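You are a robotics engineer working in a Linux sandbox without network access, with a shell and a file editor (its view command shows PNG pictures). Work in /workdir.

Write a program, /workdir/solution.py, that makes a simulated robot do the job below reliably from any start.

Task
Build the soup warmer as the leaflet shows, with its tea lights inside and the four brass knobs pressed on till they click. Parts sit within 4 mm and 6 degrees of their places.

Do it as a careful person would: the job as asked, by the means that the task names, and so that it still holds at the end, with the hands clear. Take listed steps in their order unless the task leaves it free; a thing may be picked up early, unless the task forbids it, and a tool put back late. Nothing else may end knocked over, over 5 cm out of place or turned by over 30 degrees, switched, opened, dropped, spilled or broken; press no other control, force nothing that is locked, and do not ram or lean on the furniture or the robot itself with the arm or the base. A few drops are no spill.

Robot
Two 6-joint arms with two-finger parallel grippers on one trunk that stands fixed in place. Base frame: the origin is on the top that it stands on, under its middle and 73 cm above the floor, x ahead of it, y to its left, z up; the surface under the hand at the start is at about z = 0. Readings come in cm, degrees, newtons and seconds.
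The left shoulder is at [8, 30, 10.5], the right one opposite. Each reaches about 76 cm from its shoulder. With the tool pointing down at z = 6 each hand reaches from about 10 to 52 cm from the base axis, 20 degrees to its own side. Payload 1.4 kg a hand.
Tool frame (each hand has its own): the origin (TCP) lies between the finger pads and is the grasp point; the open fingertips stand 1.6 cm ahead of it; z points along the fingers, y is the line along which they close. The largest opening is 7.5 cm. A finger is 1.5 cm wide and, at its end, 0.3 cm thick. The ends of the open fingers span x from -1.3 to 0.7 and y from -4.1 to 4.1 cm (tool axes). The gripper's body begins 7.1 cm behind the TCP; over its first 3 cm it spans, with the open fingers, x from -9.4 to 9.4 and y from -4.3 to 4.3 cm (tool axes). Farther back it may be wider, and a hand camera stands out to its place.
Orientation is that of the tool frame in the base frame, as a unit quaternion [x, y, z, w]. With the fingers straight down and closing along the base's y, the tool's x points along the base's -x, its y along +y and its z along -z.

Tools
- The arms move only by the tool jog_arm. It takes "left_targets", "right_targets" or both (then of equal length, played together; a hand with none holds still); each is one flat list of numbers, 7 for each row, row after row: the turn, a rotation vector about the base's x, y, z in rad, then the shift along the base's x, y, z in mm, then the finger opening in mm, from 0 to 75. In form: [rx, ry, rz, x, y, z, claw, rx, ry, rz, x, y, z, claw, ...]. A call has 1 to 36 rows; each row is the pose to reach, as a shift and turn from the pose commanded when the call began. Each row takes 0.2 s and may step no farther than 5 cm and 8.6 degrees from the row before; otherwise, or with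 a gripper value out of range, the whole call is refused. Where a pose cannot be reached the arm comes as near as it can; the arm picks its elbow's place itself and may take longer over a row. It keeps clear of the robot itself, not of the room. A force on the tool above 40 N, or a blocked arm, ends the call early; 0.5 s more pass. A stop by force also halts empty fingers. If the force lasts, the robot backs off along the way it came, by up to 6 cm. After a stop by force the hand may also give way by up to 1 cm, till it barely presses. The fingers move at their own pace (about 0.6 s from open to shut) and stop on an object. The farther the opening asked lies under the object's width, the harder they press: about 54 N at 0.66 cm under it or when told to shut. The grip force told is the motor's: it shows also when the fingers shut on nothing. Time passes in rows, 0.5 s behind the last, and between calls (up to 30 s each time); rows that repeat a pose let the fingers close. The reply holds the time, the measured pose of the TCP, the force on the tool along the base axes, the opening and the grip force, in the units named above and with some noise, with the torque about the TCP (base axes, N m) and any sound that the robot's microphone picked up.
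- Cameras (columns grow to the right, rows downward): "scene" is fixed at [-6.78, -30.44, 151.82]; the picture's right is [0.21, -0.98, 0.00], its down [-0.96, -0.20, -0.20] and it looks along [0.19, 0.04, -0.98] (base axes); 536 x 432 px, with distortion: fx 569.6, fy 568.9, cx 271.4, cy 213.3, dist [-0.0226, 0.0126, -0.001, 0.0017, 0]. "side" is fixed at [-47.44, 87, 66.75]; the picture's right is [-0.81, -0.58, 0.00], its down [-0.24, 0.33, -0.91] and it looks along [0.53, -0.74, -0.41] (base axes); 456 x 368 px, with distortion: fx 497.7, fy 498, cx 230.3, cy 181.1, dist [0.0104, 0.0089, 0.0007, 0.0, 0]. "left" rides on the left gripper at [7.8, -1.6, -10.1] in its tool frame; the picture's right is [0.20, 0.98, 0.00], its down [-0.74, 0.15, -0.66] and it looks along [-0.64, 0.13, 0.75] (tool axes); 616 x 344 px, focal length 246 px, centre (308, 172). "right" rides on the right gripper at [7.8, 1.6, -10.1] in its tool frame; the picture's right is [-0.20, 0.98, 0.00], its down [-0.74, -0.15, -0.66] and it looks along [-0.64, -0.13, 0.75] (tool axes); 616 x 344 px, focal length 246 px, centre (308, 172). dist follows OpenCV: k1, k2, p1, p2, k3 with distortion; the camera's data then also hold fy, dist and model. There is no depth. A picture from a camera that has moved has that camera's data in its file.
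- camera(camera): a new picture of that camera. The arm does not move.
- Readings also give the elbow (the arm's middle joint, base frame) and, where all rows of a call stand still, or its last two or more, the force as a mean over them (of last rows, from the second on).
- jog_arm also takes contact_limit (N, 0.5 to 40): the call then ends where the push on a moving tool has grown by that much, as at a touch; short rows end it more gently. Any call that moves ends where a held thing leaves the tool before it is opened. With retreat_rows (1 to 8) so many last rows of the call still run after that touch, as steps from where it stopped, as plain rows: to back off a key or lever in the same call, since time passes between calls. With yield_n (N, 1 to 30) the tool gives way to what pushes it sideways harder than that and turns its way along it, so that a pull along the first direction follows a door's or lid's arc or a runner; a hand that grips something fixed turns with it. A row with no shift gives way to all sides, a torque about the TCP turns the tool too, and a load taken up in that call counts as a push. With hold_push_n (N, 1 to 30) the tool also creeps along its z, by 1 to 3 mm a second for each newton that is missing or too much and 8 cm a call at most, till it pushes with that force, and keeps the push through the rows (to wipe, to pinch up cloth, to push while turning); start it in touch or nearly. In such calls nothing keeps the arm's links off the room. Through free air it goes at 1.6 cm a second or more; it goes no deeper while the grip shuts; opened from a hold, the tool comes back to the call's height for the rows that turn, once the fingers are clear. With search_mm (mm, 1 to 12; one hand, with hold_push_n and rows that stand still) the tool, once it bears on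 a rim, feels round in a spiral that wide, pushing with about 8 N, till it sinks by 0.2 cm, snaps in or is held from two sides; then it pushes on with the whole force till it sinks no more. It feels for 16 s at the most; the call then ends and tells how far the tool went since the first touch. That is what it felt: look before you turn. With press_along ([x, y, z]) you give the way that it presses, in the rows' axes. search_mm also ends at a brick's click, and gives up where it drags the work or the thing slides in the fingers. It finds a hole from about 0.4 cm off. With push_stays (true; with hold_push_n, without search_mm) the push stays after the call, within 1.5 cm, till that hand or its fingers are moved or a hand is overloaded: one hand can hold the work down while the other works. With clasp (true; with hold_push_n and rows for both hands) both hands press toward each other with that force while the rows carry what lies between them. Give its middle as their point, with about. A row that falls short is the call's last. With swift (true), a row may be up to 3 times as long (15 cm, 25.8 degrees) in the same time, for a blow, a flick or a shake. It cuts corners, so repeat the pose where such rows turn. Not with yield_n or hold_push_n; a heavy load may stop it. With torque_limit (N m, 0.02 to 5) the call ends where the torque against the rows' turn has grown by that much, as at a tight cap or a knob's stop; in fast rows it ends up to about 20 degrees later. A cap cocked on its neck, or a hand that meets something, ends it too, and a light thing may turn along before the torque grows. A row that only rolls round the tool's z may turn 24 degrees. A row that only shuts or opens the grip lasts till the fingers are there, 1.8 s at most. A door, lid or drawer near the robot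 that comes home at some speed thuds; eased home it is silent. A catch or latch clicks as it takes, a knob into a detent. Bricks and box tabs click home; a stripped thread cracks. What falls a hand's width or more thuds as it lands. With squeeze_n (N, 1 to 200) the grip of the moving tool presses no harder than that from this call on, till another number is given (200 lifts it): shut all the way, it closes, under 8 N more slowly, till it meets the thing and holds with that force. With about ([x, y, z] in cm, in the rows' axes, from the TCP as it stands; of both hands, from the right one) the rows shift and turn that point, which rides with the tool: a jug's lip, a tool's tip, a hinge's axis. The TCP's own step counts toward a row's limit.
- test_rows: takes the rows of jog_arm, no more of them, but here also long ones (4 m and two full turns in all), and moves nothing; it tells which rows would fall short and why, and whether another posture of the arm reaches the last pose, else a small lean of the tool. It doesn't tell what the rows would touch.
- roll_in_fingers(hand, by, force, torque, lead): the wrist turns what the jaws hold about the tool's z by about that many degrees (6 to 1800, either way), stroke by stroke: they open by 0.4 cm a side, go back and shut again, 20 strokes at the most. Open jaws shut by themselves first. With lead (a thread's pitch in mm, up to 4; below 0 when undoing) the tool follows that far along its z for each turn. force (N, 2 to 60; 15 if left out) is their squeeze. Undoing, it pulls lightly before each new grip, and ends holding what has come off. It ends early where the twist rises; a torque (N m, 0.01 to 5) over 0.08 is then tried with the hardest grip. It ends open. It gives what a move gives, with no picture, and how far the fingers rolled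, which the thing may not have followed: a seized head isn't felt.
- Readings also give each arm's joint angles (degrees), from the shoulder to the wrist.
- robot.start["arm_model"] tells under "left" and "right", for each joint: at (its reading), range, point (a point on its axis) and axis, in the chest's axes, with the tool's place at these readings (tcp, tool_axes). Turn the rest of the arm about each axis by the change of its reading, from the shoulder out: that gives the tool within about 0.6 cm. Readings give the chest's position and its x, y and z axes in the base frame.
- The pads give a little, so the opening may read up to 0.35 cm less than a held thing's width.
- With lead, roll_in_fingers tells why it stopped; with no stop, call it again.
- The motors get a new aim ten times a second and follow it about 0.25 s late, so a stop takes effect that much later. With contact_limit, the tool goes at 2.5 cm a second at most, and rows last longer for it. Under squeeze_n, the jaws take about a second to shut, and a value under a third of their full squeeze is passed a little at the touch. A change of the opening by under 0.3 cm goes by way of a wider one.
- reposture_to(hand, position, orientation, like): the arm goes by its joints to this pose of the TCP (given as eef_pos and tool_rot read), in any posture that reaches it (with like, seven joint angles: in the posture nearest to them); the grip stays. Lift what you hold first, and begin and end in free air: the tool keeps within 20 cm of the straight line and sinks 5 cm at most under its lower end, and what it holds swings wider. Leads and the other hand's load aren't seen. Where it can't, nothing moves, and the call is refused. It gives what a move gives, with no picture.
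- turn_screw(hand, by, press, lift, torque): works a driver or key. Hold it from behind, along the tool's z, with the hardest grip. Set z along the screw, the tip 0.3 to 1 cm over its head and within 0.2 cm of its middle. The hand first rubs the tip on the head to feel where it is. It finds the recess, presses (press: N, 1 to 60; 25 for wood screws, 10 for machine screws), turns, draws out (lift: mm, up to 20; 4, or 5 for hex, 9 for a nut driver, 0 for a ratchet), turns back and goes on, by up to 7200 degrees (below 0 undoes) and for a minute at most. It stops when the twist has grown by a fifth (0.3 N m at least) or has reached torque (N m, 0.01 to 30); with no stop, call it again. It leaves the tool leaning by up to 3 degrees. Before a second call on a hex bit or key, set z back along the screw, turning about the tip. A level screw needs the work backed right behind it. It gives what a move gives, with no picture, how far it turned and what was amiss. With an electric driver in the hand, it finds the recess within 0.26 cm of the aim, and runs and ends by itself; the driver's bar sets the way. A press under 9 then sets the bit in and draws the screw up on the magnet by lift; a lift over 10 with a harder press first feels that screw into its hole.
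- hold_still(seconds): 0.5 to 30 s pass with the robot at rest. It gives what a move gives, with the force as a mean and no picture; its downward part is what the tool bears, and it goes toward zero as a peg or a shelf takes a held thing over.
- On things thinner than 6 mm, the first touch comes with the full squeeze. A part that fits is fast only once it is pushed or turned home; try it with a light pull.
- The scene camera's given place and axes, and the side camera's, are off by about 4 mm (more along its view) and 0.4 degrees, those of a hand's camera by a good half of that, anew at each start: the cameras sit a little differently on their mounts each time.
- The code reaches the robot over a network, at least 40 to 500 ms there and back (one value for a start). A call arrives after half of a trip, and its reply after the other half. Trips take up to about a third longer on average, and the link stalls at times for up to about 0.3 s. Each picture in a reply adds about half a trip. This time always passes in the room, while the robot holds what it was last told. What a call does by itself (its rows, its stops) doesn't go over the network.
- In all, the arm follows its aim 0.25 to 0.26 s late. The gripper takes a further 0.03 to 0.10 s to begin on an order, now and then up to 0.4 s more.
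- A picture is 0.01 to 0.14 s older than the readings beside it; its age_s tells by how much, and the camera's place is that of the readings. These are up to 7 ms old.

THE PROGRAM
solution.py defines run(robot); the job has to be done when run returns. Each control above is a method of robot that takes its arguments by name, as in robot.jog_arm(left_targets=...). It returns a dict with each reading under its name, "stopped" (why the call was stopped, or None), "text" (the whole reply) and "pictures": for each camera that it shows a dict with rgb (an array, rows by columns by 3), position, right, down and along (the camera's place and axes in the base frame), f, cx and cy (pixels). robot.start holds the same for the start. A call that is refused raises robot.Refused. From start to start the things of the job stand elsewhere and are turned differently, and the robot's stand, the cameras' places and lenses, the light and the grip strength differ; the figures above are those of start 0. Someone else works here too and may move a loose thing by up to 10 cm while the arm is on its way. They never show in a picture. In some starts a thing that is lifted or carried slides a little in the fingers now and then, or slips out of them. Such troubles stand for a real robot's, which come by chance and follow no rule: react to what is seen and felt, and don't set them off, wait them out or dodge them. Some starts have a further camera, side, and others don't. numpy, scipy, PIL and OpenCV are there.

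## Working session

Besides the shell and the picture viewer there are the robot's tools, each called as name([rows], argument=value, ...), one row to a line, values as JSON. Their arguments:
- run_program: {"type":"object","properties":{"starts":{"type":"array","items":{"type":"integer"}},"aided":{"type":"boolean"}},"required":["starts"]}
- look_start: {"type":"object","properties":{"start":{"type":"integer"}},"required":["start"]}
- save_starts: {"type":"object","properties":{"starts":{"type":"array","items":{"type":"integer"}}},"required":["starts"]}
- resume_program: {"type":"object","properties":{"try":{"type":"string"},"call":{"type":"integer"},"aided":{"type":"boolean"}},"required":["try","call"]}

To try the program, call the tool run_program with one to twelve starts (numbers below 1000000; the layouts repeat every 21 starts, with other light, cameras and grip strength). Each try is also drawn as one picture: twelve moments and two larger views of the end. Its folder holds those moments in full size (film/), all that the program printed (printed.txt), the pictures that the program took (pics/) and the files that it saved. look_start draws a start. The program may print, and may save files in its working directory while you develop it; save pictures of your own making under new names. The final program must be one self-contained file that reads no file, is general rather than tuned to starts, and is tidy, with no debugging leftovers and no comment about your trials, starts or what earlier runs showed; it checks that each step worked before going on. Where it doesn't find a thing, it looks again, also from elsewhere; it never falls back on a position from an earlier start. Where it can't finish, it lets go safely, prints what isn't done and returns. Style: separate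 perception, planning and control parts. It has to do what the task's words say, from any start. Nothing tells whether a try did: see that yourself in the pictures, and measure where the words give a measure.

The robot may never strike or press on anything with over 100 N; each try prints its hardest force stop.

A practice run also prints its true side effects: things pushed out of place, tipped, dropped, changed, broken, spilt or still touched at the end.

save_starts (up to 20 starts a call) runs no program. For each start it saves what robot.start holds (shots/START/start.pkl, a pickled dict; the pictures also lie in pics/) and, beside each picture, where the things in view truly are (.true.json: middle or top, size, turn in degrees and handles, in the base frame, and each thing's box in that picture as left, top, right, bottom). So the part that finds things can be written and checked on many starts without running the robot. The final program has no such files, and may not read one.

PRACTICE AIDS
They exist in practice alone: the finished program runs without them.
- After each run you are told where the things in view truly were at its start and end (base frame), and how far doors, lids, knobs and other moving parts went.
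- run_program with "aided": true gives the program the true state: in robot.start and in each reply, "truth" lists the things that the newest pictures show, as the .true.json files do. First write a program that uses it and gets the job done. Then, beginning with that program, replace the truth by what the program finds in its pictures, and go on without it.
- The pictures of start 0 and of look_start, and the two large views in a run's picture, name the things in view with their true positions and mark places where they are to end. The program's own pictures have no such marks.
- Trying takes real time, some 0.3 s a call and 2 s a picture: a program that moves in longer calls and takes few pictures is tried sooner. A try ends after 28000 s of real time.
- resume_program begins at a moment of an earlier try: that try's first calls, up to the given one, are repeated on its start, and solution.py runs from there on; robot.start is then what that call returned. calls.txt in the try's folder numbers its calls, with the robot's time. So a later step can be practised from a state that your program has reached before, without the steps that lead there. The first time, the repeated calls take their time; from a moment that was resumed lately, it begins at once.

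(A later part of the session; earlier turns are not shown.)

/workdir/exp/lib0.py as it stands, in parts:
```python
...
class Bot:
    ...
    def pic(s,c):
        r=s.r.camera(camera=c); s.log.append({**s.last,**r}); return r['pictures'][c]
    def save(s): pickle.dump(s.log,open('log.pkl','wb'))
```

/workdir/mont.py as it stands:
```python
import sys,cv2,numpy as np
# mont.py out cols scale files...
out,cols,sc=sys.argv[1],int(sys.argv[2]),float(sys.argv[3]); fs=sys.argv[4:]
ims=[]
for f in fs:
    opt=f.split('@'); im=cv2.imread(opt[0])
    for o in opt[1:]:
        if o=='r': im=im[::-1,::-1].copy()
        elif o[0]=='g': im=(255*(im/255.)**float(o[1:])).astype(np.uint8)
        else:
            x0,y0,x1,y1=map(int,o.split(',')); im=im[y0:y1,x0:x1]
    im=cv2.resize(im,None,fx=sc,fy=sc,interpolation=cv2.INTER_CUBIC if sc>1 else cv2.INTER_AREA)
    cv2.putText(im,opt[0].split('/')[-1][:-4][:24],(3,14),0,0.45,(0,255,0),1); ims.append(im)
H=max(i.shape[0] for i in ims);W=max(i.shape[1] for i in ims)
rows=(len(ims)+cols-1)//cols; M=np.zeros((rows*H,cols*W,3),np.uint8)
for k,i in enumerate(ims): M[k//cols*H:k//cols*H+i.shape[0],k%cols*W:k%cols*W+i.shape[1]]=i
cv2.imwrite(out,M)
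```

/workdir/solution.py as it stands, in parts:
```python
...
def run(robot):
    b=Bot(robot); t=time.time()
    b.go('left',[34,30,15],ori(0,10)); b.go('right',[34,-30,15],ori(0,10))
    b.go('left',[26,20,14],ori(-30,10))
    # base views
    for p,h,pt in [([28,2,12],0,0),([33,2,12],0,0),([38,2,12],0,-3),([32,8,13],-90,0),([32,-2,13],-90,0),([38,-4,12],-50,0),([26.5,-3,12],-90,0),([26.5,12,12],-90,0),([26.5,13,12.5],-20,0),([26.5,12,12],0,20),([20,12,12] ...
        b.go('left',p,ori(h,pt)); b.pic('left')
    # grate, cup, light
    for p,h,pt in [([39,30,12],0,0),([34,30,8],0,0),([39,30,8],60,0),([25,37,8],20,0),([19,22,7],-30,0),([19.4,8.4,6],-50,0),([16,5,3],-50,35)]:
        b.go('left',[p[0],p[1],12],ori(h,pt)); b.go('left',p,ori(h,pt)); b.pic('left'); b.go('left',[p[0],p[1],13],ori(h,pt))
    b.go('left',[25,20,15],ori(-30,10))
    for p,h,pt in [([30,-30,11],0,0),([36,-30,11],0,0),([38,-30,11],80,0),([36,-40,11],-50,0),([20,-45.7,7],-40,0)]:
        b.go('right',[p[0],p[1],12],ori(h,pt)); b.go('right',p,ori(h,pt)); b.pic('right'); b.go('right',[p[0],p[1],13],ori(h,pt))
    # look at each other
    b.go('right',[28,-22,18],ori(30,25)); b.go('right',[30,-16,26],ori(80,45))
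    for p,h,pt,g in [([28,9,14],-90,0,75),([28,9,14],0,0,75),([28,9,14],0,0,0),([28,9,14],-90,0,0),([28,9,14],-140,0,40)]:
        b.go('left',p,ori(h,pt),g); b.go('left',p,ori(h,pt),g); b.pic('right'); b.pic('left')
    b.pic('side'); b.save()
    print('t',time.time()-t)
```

```bash
cd /workdir/runs; ls; cd $(ls -d */ | tail -1); ls . pics | grep -v json | tr '\n' ' '; cat printed.txt | cut -c1-200
```

```text
002_start1
004_start2
005_start2
.: calls.txt film film.png pics printed.txt solution.py  pics: 000_left.png 000_right.png 000_scene.png 000_side.png 071_left.png 0 1 [0.  0.1 0.1] [ 0.03  0.11 -0.  ] [0.9, -0.1, 0.0] [26.6, -10.2, 0.0, 109.5, 70.5, 89.4, -3.4]
0 2 [ 0.7  0.7 -0.4] [-0.01  0.    0.11] [0.3, 0.5, 0.6] [26.4, -10.2, 0.0, 109.5, 70.5, 89.4, -3.4]
0 3 [ 1.1  0.5 -1.1] [0.16 0.19 0.11] [-1.3, 0.3, -0.7] [26.4, -9.9, 0.0, 109.5, 70.5, 89.4, -3.5]
0 4 [ 1.6  0.7 -1.4] [0.19 0.3  0.11] [-3.1, -0.4, 0.0] [26.3, -9.7, 0.0, 109.4, 70.5, 89.4, -3.5]
0 5 [ 2.5  0.8 -1.6] [0.22 0.42 0.14] [-0.8, 0.5, 0.1] [26.2, -9.5, 0.0, 109.3, 70.5, 89.4, -3.6]
0 6 [ 3.4  0.7 -2.3] [0.22 0.42 0.14] [-1.6, -0.3, -0.4] [26.1, -9.3, 0.0, 109.2, 70.3, 89.4, -3.7]
0 5 [ 3.3  0.8 -2.2] [0.22 0.42 0.14] [-0.3, 0.5, -0.3] [26.1, -9.3, 0.0, 109.3, 70.3, 89.4, -3.7]
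0 4 [ 3.2  0.6 -2.2] [0.3  0.28 0.15] [-0.6, -0.9, 0.7] [26.2, -9.3, 0.0, 109.3, 70.3, 89.4, -3.7]
0 3 [ 2.9  0.3 -1.8] [0.17 0.19 0.  ] [1.0, 0.0, 0.5] [26.3, -9.5, 0.0, 109.3, 70.3, 89.4, -3.7]
0 2 [ 2.9 -0.1 -0.9] [ 0.11 -0.03  0.01] [0.0, -1.4, 1.0] [26.4, -9.8, 0.0, 109.3, 70.2, 89.5, -3.7]
0 1 [ 2.   0.1 -1. ] [ 0.12 -0.03 -0.1 ] [4.9, -0.4, 2.1] [26.5, -9.9, 0.0, 109.5, 70.2, 89.5, -3.6]
0 0 [ 1.8  0.3 -1.2] [ 0.01 -0.   -0.11] [1.8, 0.6, 1.1] [26.4, -10.0, 0.0, 109.6, 70.2, 89.5, -3.7]
0 -1 [ 0.2  0.6 -1.6] [-0.02 -0.11 -0.11] [1.6, -1.1, 1.4] [26.5, -10.4, 0.0, 109.9, 70.2, 89.5, -3.6]
0 -2 [-0.9  0.4 -1.5] [-0.02 -0.11 -0.11] [1.1, -0.4, 0.5] [26.7, -10.6, 0.0, 110.2, 70.2, 89.5, -3.5]
0 -3 [-0.9  0.4 -1.5] [-0.02 -0.11 -0.11] [1.2, 0.2, 0.1] [26.7, -10.6, 0.0, 110.2, 70.2, 89.5, -3.5]
0 0 [-0.7  0.4 -1.5] [ 0.09 -0.14 -0.1 ] [-0.6, -0.1, -0.8] [26.6, -10.6, 0.0, 110.1, 70.2, 89.5, -3.4]
0 -3 [-2.1  0.4 -1.7] [ 0.09 -0.14 -0.1 ] [1.9, -0.2, 0.5] [26.8, -10.8, 0.0, 110.4, 70.2, 89.5, -3.3]
0 0 [-1.7  0.5 -2.1] [ 0.12 -0.03 -0.1 ] [0.1, 1.2, -1.2] [26.7, -10.7, 0.0, 110.3, 70.2, 89.5, -3.3]
0 -3 [-2.2 -0.1 -2. ] [ 0.12 -0.03 -0.1 ] [-0.4, 0.9, -0.4] [26.9, -10.7, 0.0, 110.4, 70.2, 89.5, -3.2]
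1 1 [0.1 0.2 0. ] [0. 0. 0.] [0.7, 0.6, -0.4] [26.8, -10.7, 0.0, 110.4, 70.2, 89.5, -3.2]
1 2 [0.5 1.3 0.1] [-0.01  0.    0.11] [0.5, -0.9, -0.6] [26.6, -10.8, 0.0, 110.4, 70.2, 89.5, -3.4]
1 3 [1.  2.1 0.6] [-0.04 -0.11  0.11] [1.9, -0.5, -0.2] [26.4, -10.9, 0.0, 110.4, 70.2, 89.5, -3.6]
1 4 [1.2 3.3 0.5] [-0.04 -0.11  0.11] [0.9, -0.8, 0.0] [26.1, -10.9, 0.0, 110.4, 70.2, 89.4, -3.8]
1 5 [0.5 4.3 0.4] [-0.04 -0.11  0.11] [1.0, -1.3, 0.9] [26.0, -11.2, 0.0, 110.6, 70.2, 89.5, -4.0]
1 6 [0.4 4.9 0.4] [-0.04 -0.11  0.11] [-0.2, -0.8, 0.3] [25.9, -11.2, 0.0, 110.6, 70.3, 89.5, -4.1]
1 5 [0.4 4.7 0.4] [-0.04 -0.11  0.11] [0.3, -1.1, -0.2] [25.9, -11.2, 0.0, 110.6, 70.3, 89.5, -4.1]
1 4 [-0.1  3.7  0.3] [-0.04 -0.11  0.11] [0.1, -0.1, -0.5] [26.1, -11.2, 0.0, 110.6, 70.3, 89.5, -3.9]
1 3 [-0.1  3.6  0.4] [-0.03 -0.11  0.  ] [0.2, -0.2, -0.5] [26.2, -11.2, 0.0, 110.6, 70.3, 89.5, -3.9]
1 2 [-0.8  2.4  0.4] [-0.03 -0.11  0.  ] [-0.4, 0.5, 0.1] [26.5, -11.2, 0.0, 110.6, 70.3, 89.5, -3.6]
1 1 [-0.8  2.3  0.4] [-0.14 -0.08 -0.01] [-0.1, 0.3, -1.2] [26.6, -11.2, 0.0, 110.6, 70.3, 89.5, -3.6]
1 0 [-1.   1.2  0.6] [-0.14 -0.08 -0.01] [-1.1, 0.4, -0.5] [26.8, -11.2, 0.0, 110.6, 70.3, 89.5, -3.4]
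1 -1 [-1.2 -0.2  0.3] [0. 0. 0.] [-1.5, 2.1, -3.7] [27.1, -11.0, 0.0, 110.5, 70.3, 89.5, -3.0]
1 -2 [-1.3 -1.3  0.9] [-0.14 -0.08 -0.01] [-0.7, 1.5, -2.3] [27.3, -10.9, 0.0, 110.3, 70.3, 89.5, -2.8]
1 -3 [-1.4 -2.2  0.5] [-0.11  0.03 -0.01] [-0.4, 0.6, -0.8] [27.5, -10.8, 0.0, 110.3, 70.3, 89.5, -2.7]
1 0 [-0.8 -0.4  0.5] [-0.12  0.03  0.1 ] [0.5, -0.9, 0.3] [27.0, -10.8, 0.0, 110.3, 70.3, 89.5, -3.0]
1 -3 [-1.6 -1.4  0.5] [-0.12  0.03  0.1 ] [0.1, 0.9, 0.2] [27.3, -10.8, 0.0, 110.3, 70.3, 89.5, -2.7]
1 0 [-0.7 -0.2  0.7] [-0.12  0.03  0.1 ] [0.3, -0.9, 1.4] [27.0, -10.8, 0.0, 110.3, 70.3, 89.5, -3.0]
1 -3 [-1.3 -1.8  0.4] [-0.01  0.    0.11] [-0.3, 0.1, 0.6] [27.4, -10.8, 0.0, 110.3, 70.3, 89.6, -2.6]
2 1 [0.  0.  0.2] [-0.11  0.03 -0.01] [-0.8, 0.3, 0.1] [27.4, -10.8, 0.0, 110.3, 70.3, 89.6, -2.6]
2 2 [ 0.2 -0.3  1.2] [-0.02 -0.11 -0.11] [-1.0, -0.1, -1.2] [27.4, -10.8, 0.0, 110.0, 70.5, 89.6, -2.6]
2 3 [ 0.1 -0.6  2.4] [-0.13 -0.08 -0.12] [-0.6, 0.1, -0.8] [27.5, -10.8, 0.0, 109.8, 70.7, 89.6, -2.6]
2 4 [ 1.  -0.8  4.1] [-0.27 -0.16 -0.12] [-0.6, 0.8, -1.6] [27.5, -10.7, 0.0, 109.3, 70.9, 89.6, -2.6]
2 5 [ 0.1 -0.9  4.1] [-0.17 -0.19 -0.  ] [-2.0, 1.4, -2.0] [27.6, -10.7, 0.0, 109.3, 71.0, 89.6, -2.5]
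2 6 [ 0.  -1.1  5.7] [-0.13 -0.08 -0.12] [-1.2, 0.1, -3.5] [27.6, -10.8, 0.0, 109.0, 71.3, 89.6, -2.5]
2 5 [ 0.  -1.3  5.5] [-0.13 -0.08 -0.12] [-0.8, 1.1, 0.0] [27.6, -10.7, 0.0, 109.0, 71.3, 89.6, -2.5]
2 4 [-0.3 -1.3  5.3] [-0.13 -0.08 -0.12] [0.4, -0.1, 0.8] [27.7, -10.7, 0.0, 109.1, 71.3, 89.6, -2.4]
2 3 [-0.1 -1.2  3.7] [-0.13 -0.08 -0.12] [1.5, 0.3, 1.2] [27.8, -10.7, 0.0, 109.4, 71.0, 89.6, -2.4]
2 2 [-0.1 -1.1  3.8] [-0.13 -0.08 -0.12] [1.2, 0.5, 1.2] [27.7, -10.7, 0.0, 109.4, 71.0, 89.6, -2.4]
2 1 [ 0.1 -0.9  2.7] [-0.13 -0.08 -0.12] [1.5, -0.1, 1.1] [27.6, -10.7, 0.0, 109.6, 70.8, 89.6, -2.4]
2 0 [-0.2 -1.5  1.8] [-0.13 -0.08 -0.12] [0.2, 0.2, 0.5] [27.7, -10.7, 0.0, 109.8, 70.6, 89.6, -2.4]
2 -1 [ 0.  -1.9  0.7] [-0.13 -0.08 -0.12] [-0.2, 0.4, 0.5] [27.8, -10.7, 0.0, 110.0, 70.3, 89.6, -2.4]
2 -2 [ 0.1 -1.7 -0.7] [-0.13 -0.08 -0.12] [-0.2, 0.4, 0.9] [27.8, -10.7, 0.0, 110.4, 70.0, 89.6, -2.4]
2 -3 [ 0.1 -1.7 -1.3] [-0.13 -0.08 -0.12] [-0.4, 0.7, 0.9] [27.8, -10.7, 0.0, 110.6, 69.8, 89.6, -2.4]
2 0 [-0.2 -1.5 -1.2] [-0.13 -0.08 -0.12] [0.7, 1.0, -0.9] [27.7, -10.7, 0.0, 110.6, 69.9, 89.6, -2.4]
2 -3 [ 0.4 -2.3 -1.9] [-0.27 -0.16 -0.12] [3.2, -1.5, 1.1] [27.8, -10.7, 0.0, 110.7, 69.6, 89.6, -2.3]
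2 0 [ 0.5 -1.3 -0.7] [-0.14 -0.08 -0.01] [-2.9, 0.1, -1.9] [27.6, -10.7, 0.0, 110.4, 70.0, 89.5, -2.3]
2 -3 [-0.2 -1.5 -2.3] [-0.1   0.03 -0.12] [2.1, -0.5, 1.6] [27.7, -10.7, 0.0, 110.8, 69.7, 89.6, -2.3]
t 54.67197895050049
Traceback (most recent call last):
  File "solution.py", line 40, in run
    b.go('left',p,ori(h,pt)); b.pic('left')
    ~~~~^^^^^^^^^^^^^^^^^^^^
  File "solution.py", line 20, in go
    p0,R0=s.pose(h); d=np.array(p)-p0; w=lg(R@R0.T)
          ~~~~~~^^^
  File "solution.py", line 11, in pose
    def pose(s,h): return np.array(s.last[h+'_eef_pos']),Rot.from_quat(s.last[h+'_tool_rot']).as_matrix()
                                   ~~~~~~^^^^^^^^^^^^^^
KeyError: 'left_eef_pos'
```

```bash
cd /workdir; python3 - <<'E'
s=open('exp/lib0.py').read()
s=s.replace("r=s.r.camera(camera=c); s.last=r; s.log.append({k:v for k,v in r.items() if k!='text'})","r=s.r.camera(camera=c); s.log.append({**s.last,**r})")
open('exp/lib0.py','w').write(s)
t=open('solution.py').read()
t=t[t.index('def run'):]
t=t[:t.index('    # friction')]+t[t.index('    # base views'):]
open('solution.py','w').write(s+t)
E
```

```text
(no output)
```

run_program(starts=[2], aided=true)

```text
start 2: the program ran to its end; ended at 92 s after 97 calls; force stops 0; side effects: none; picture: runs/006_start2/film.png
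truly, at the start (base frame, cm): warmer base middle [32.3, 2.2, 4.8], turned -87.0 degrees; candle cup middle [21.7, 40.4, 1.8], turned 83.0 degrees; tea light middle [25.4, 33.1, 1.8], turned 68.0 degrees; candle cup middle [36.2, 51.4, 0.9], turned -147.0 degrees; tea light middle [9.4, 13.3, 0.9], turned -9.0 degrees; candle cup middle [19.1, 22.5, 1.8], turned -32.0 degrees; tea light middle [16.5, -8.6, 0.9], turned -57.0 degrees; long flower tile middle [44.2, -30.5, 3.7], turned -90.0 degrees; long flower tile middle [38.8, -30.5, 3.7], turned -90.0 degrees; short flower tile middle [33.0, -23.7, 3.7], turned -90.0 degrees; short flower tile middle [33.0, -37.3, 3.7], turned -90.0 degrees; warmer grate middle [39.0, 30.5, 2.4], turned -90.0 degrees; brass corner knob middle [42.1, -17.1, 1.8], turned 78.0 degrees; brass corner knob middle [19.4, 8.4, 0.9], turned -148.0 degrees; brass corner knob middle [15.9, -1.3, 0.9], turned -15.0 degrees; brass corner knob middle [20.1, -45.7, 1.3], turned -170.0 degrees
truly, at the end (base frame, cm): warmer base middle [32.3, 2.2, 4.8], turned -87.0 degrees; candle cup middle [21.7, 40.4, 1.8], turned 83.0 degrees; tea light middle [25.4, 33.1, 1.8], turned 68.0 degrees; candle cup middle [36.2, 51.4, 0.9], turned -147.0 degrees; tea light middle [9.4, 13.3, 0.9], turned -9.0 degrees; candle cup middle [19.1, 22.5, 1.8], turned -32.0 degrees; tea light middle [16.5, -8.6, 0.9], turned -57.0 degrees; long flower tile middle [44.2, -30.5, 3.7], turned -90.0 degrees; long flower tile middle [38.8, -30.5, 3.7], turned -90.0 degrees; short flower tile middle [33.0, -23.7, 3.7], turned -90.0 degrees; short flower tile middle [33.0, -37.3, 3.7], turned -90.0 degrees; warmer grate middle [39.0, 30.5, 2.4], turned -90.0 degrees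; brass corner knob middle [42.1, -17.1, 1.8], turned 78.0 degrees; brass corner knob middle [19.4, 8.4, 0.9], turned -148.0 degrees; brass corner knob middle [15.9, -1.3, 0.9], turned -15.0 degrees; brass corner knob middle [20.1, -45.7, 1.3], turned -170.0 degrees
left hand out of reach, approached as far as the arm can: row 1 (row 1: joint 4 at its end (1 is at the shoulder); short by 1.0 cm and 1.0 degrees)
left hand out of reach, approached as far as the arm can: row 4 (row 4: joint 4 at its end (1 is at the shoulder); short by 2.6 cm and 0.0 degrees)
left hand out of reach, approached as far as the arm can: row 1 (row 1: joint 4 at its end (1 is at the shoulder); short by 0.7 cm and 3.0 degrees)
t 113.30453324317932
```

```bash
cd /workdir/runs; cd $(ls -d */ | tail -1); pwd; ls . pics | grep -v json | tr '\n' ' '; cat printed.txt | cut -c1-200 | tail -20
```

```text
/workdir/runs/006_start2
.: calls.txt film film.png log.pkl pics printed.txt solution.py  pics: 000_left.png 000_right.png 000_scene.png 000_side.png 006_left.png 008_left.png 010_left.png 013_left.png 015_left.png 017_left.png 019_left.png 022_left.png 024_left.png 026_left.png 029_left.png 032_left.png 037_left.png 041_left.png 046_left.png 051_left.png 055_left.png 060_left.png 066_right.png 070_right.png 075_right.png 080_right.png 084_right.png 092_right.png 093_left.png 097_right.png 098_left.png 101_right.png 102_left.png 106_right.png 107_left.png 110_right.png 111_left.png 112_side.png left hand out of reach, approached as far as the arm can: row 1 (row 1: joint 4 at its end (1 is at the shoulder); short by 1.0 cm and 1.0 degrees)
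left hand out of reach, approached as far as the arm can: row 4 (row 4: joint 4 at its end (1 is at the shoulder); short by 2.6 cm and 0.0 degrees)
left hand out of reach, approached as far as the arm can: row 1 (row 1: joint 4 at its end (1 is at the shoulder); short by 0.7 cm and 3.0 degrees)
t 113.30453324317932
```

```bash
cd /workdir; P=runs/006_start2/pics; python3 mont.py v/a.png 2 1.5 $P/008_left.png@g0.6 $P/010_left.png@g0.6 $P/013_left.png@g0.6 $P/019_left.png@g0.6 $P/022_left.png@g0.6 $P/026_left.png@g0.6;  python3 mont.py v/b.png 2 1.5 $P/092_right.png@r@g0.7 $P/097_right.png@r@g0.7 $P/101_right.png@r@g0.7 $P/106_right.png@r@g0.7 $P/110_right.png@r@g0.7 $P/107_left.png@g0.7
```

```text
(no output)
```

View /workdir/v/a.png

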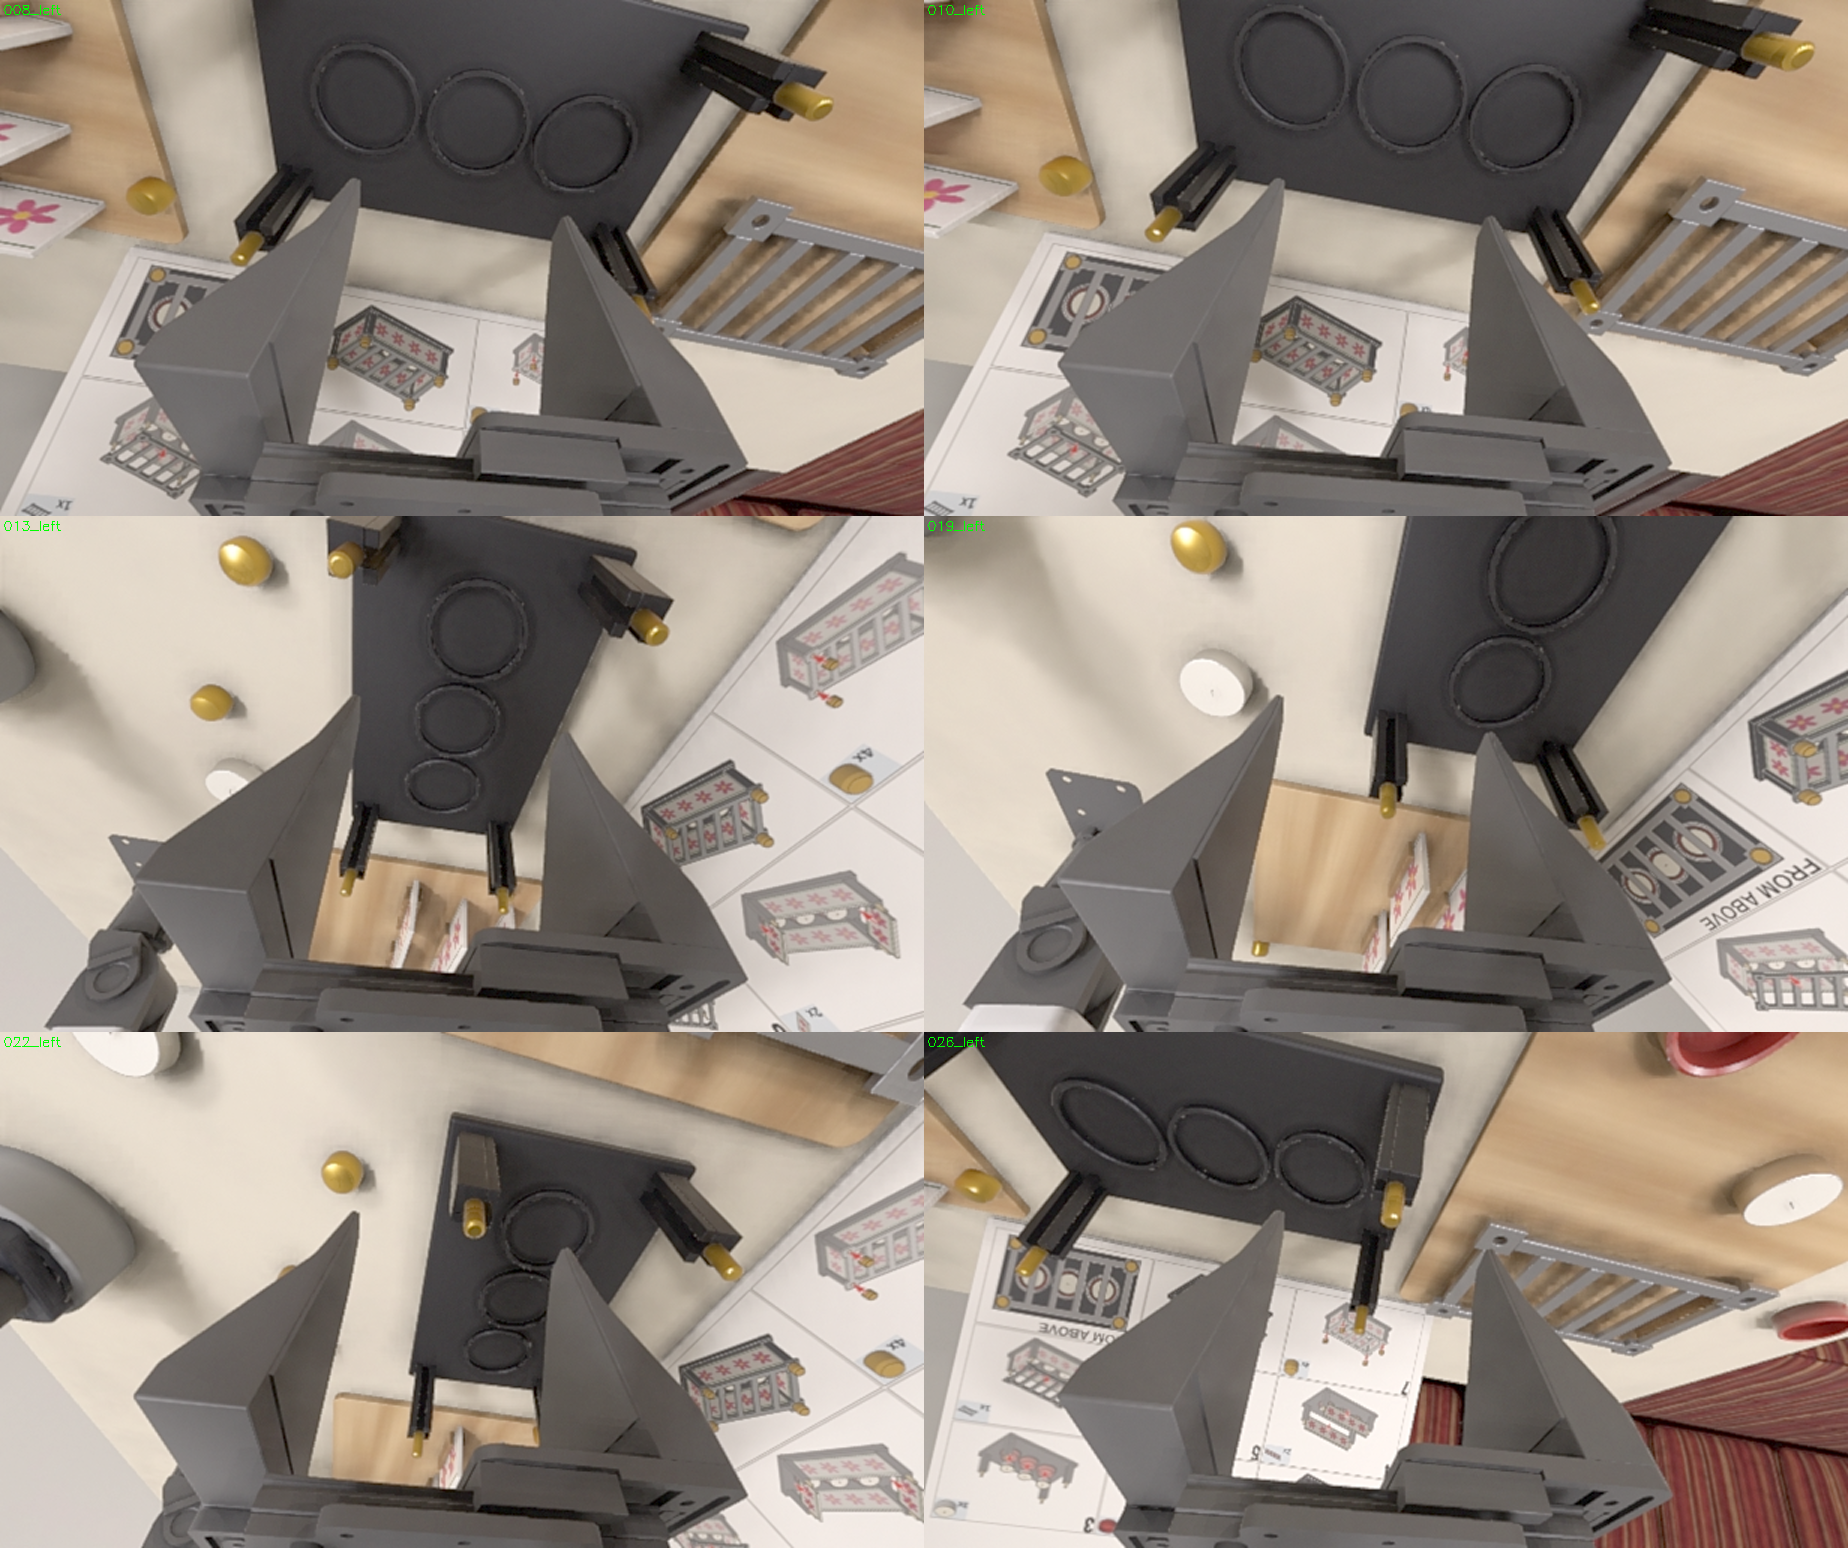

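View /workdir/v/b.png

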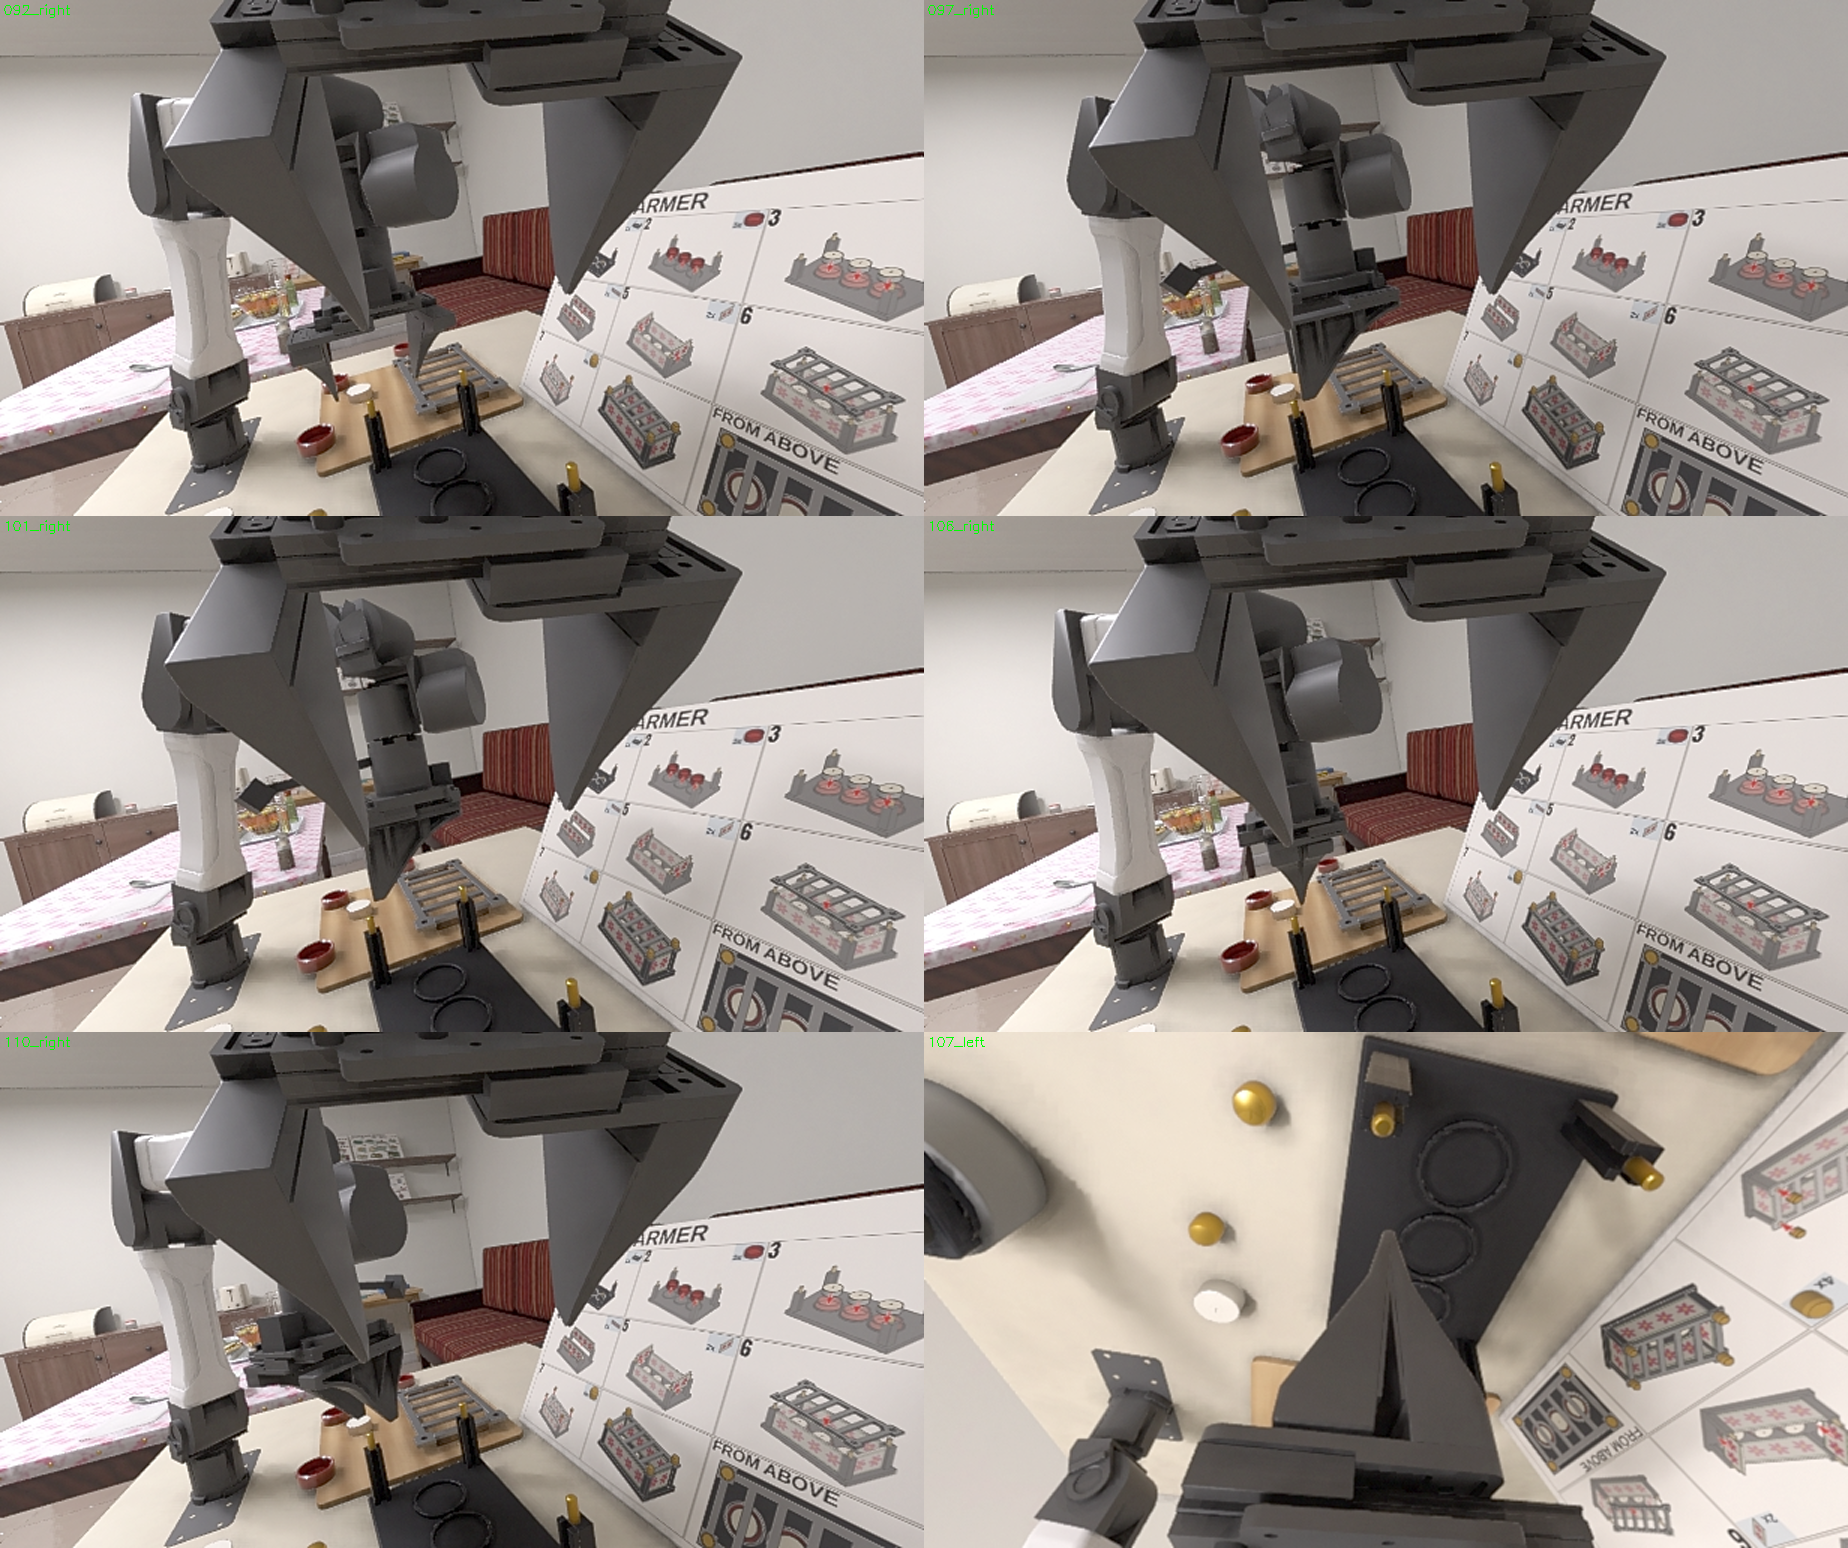

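```bash
cd /workdir; P=runs/006_start2/pics; python3 mont.py v/a.png 2 1.5 $P/032_left.png $P/037_left.png $P/041_left.png $P/046_left.png $P/051_left.png $P/060_left.png;  python3 mont.py v/b.png 2 1.5 $P/066_right.png $P/070_right.png $P/075_right.png $P/080_right.png $P/084_right.png $P/055_left.png
```

```text
(no output)
```

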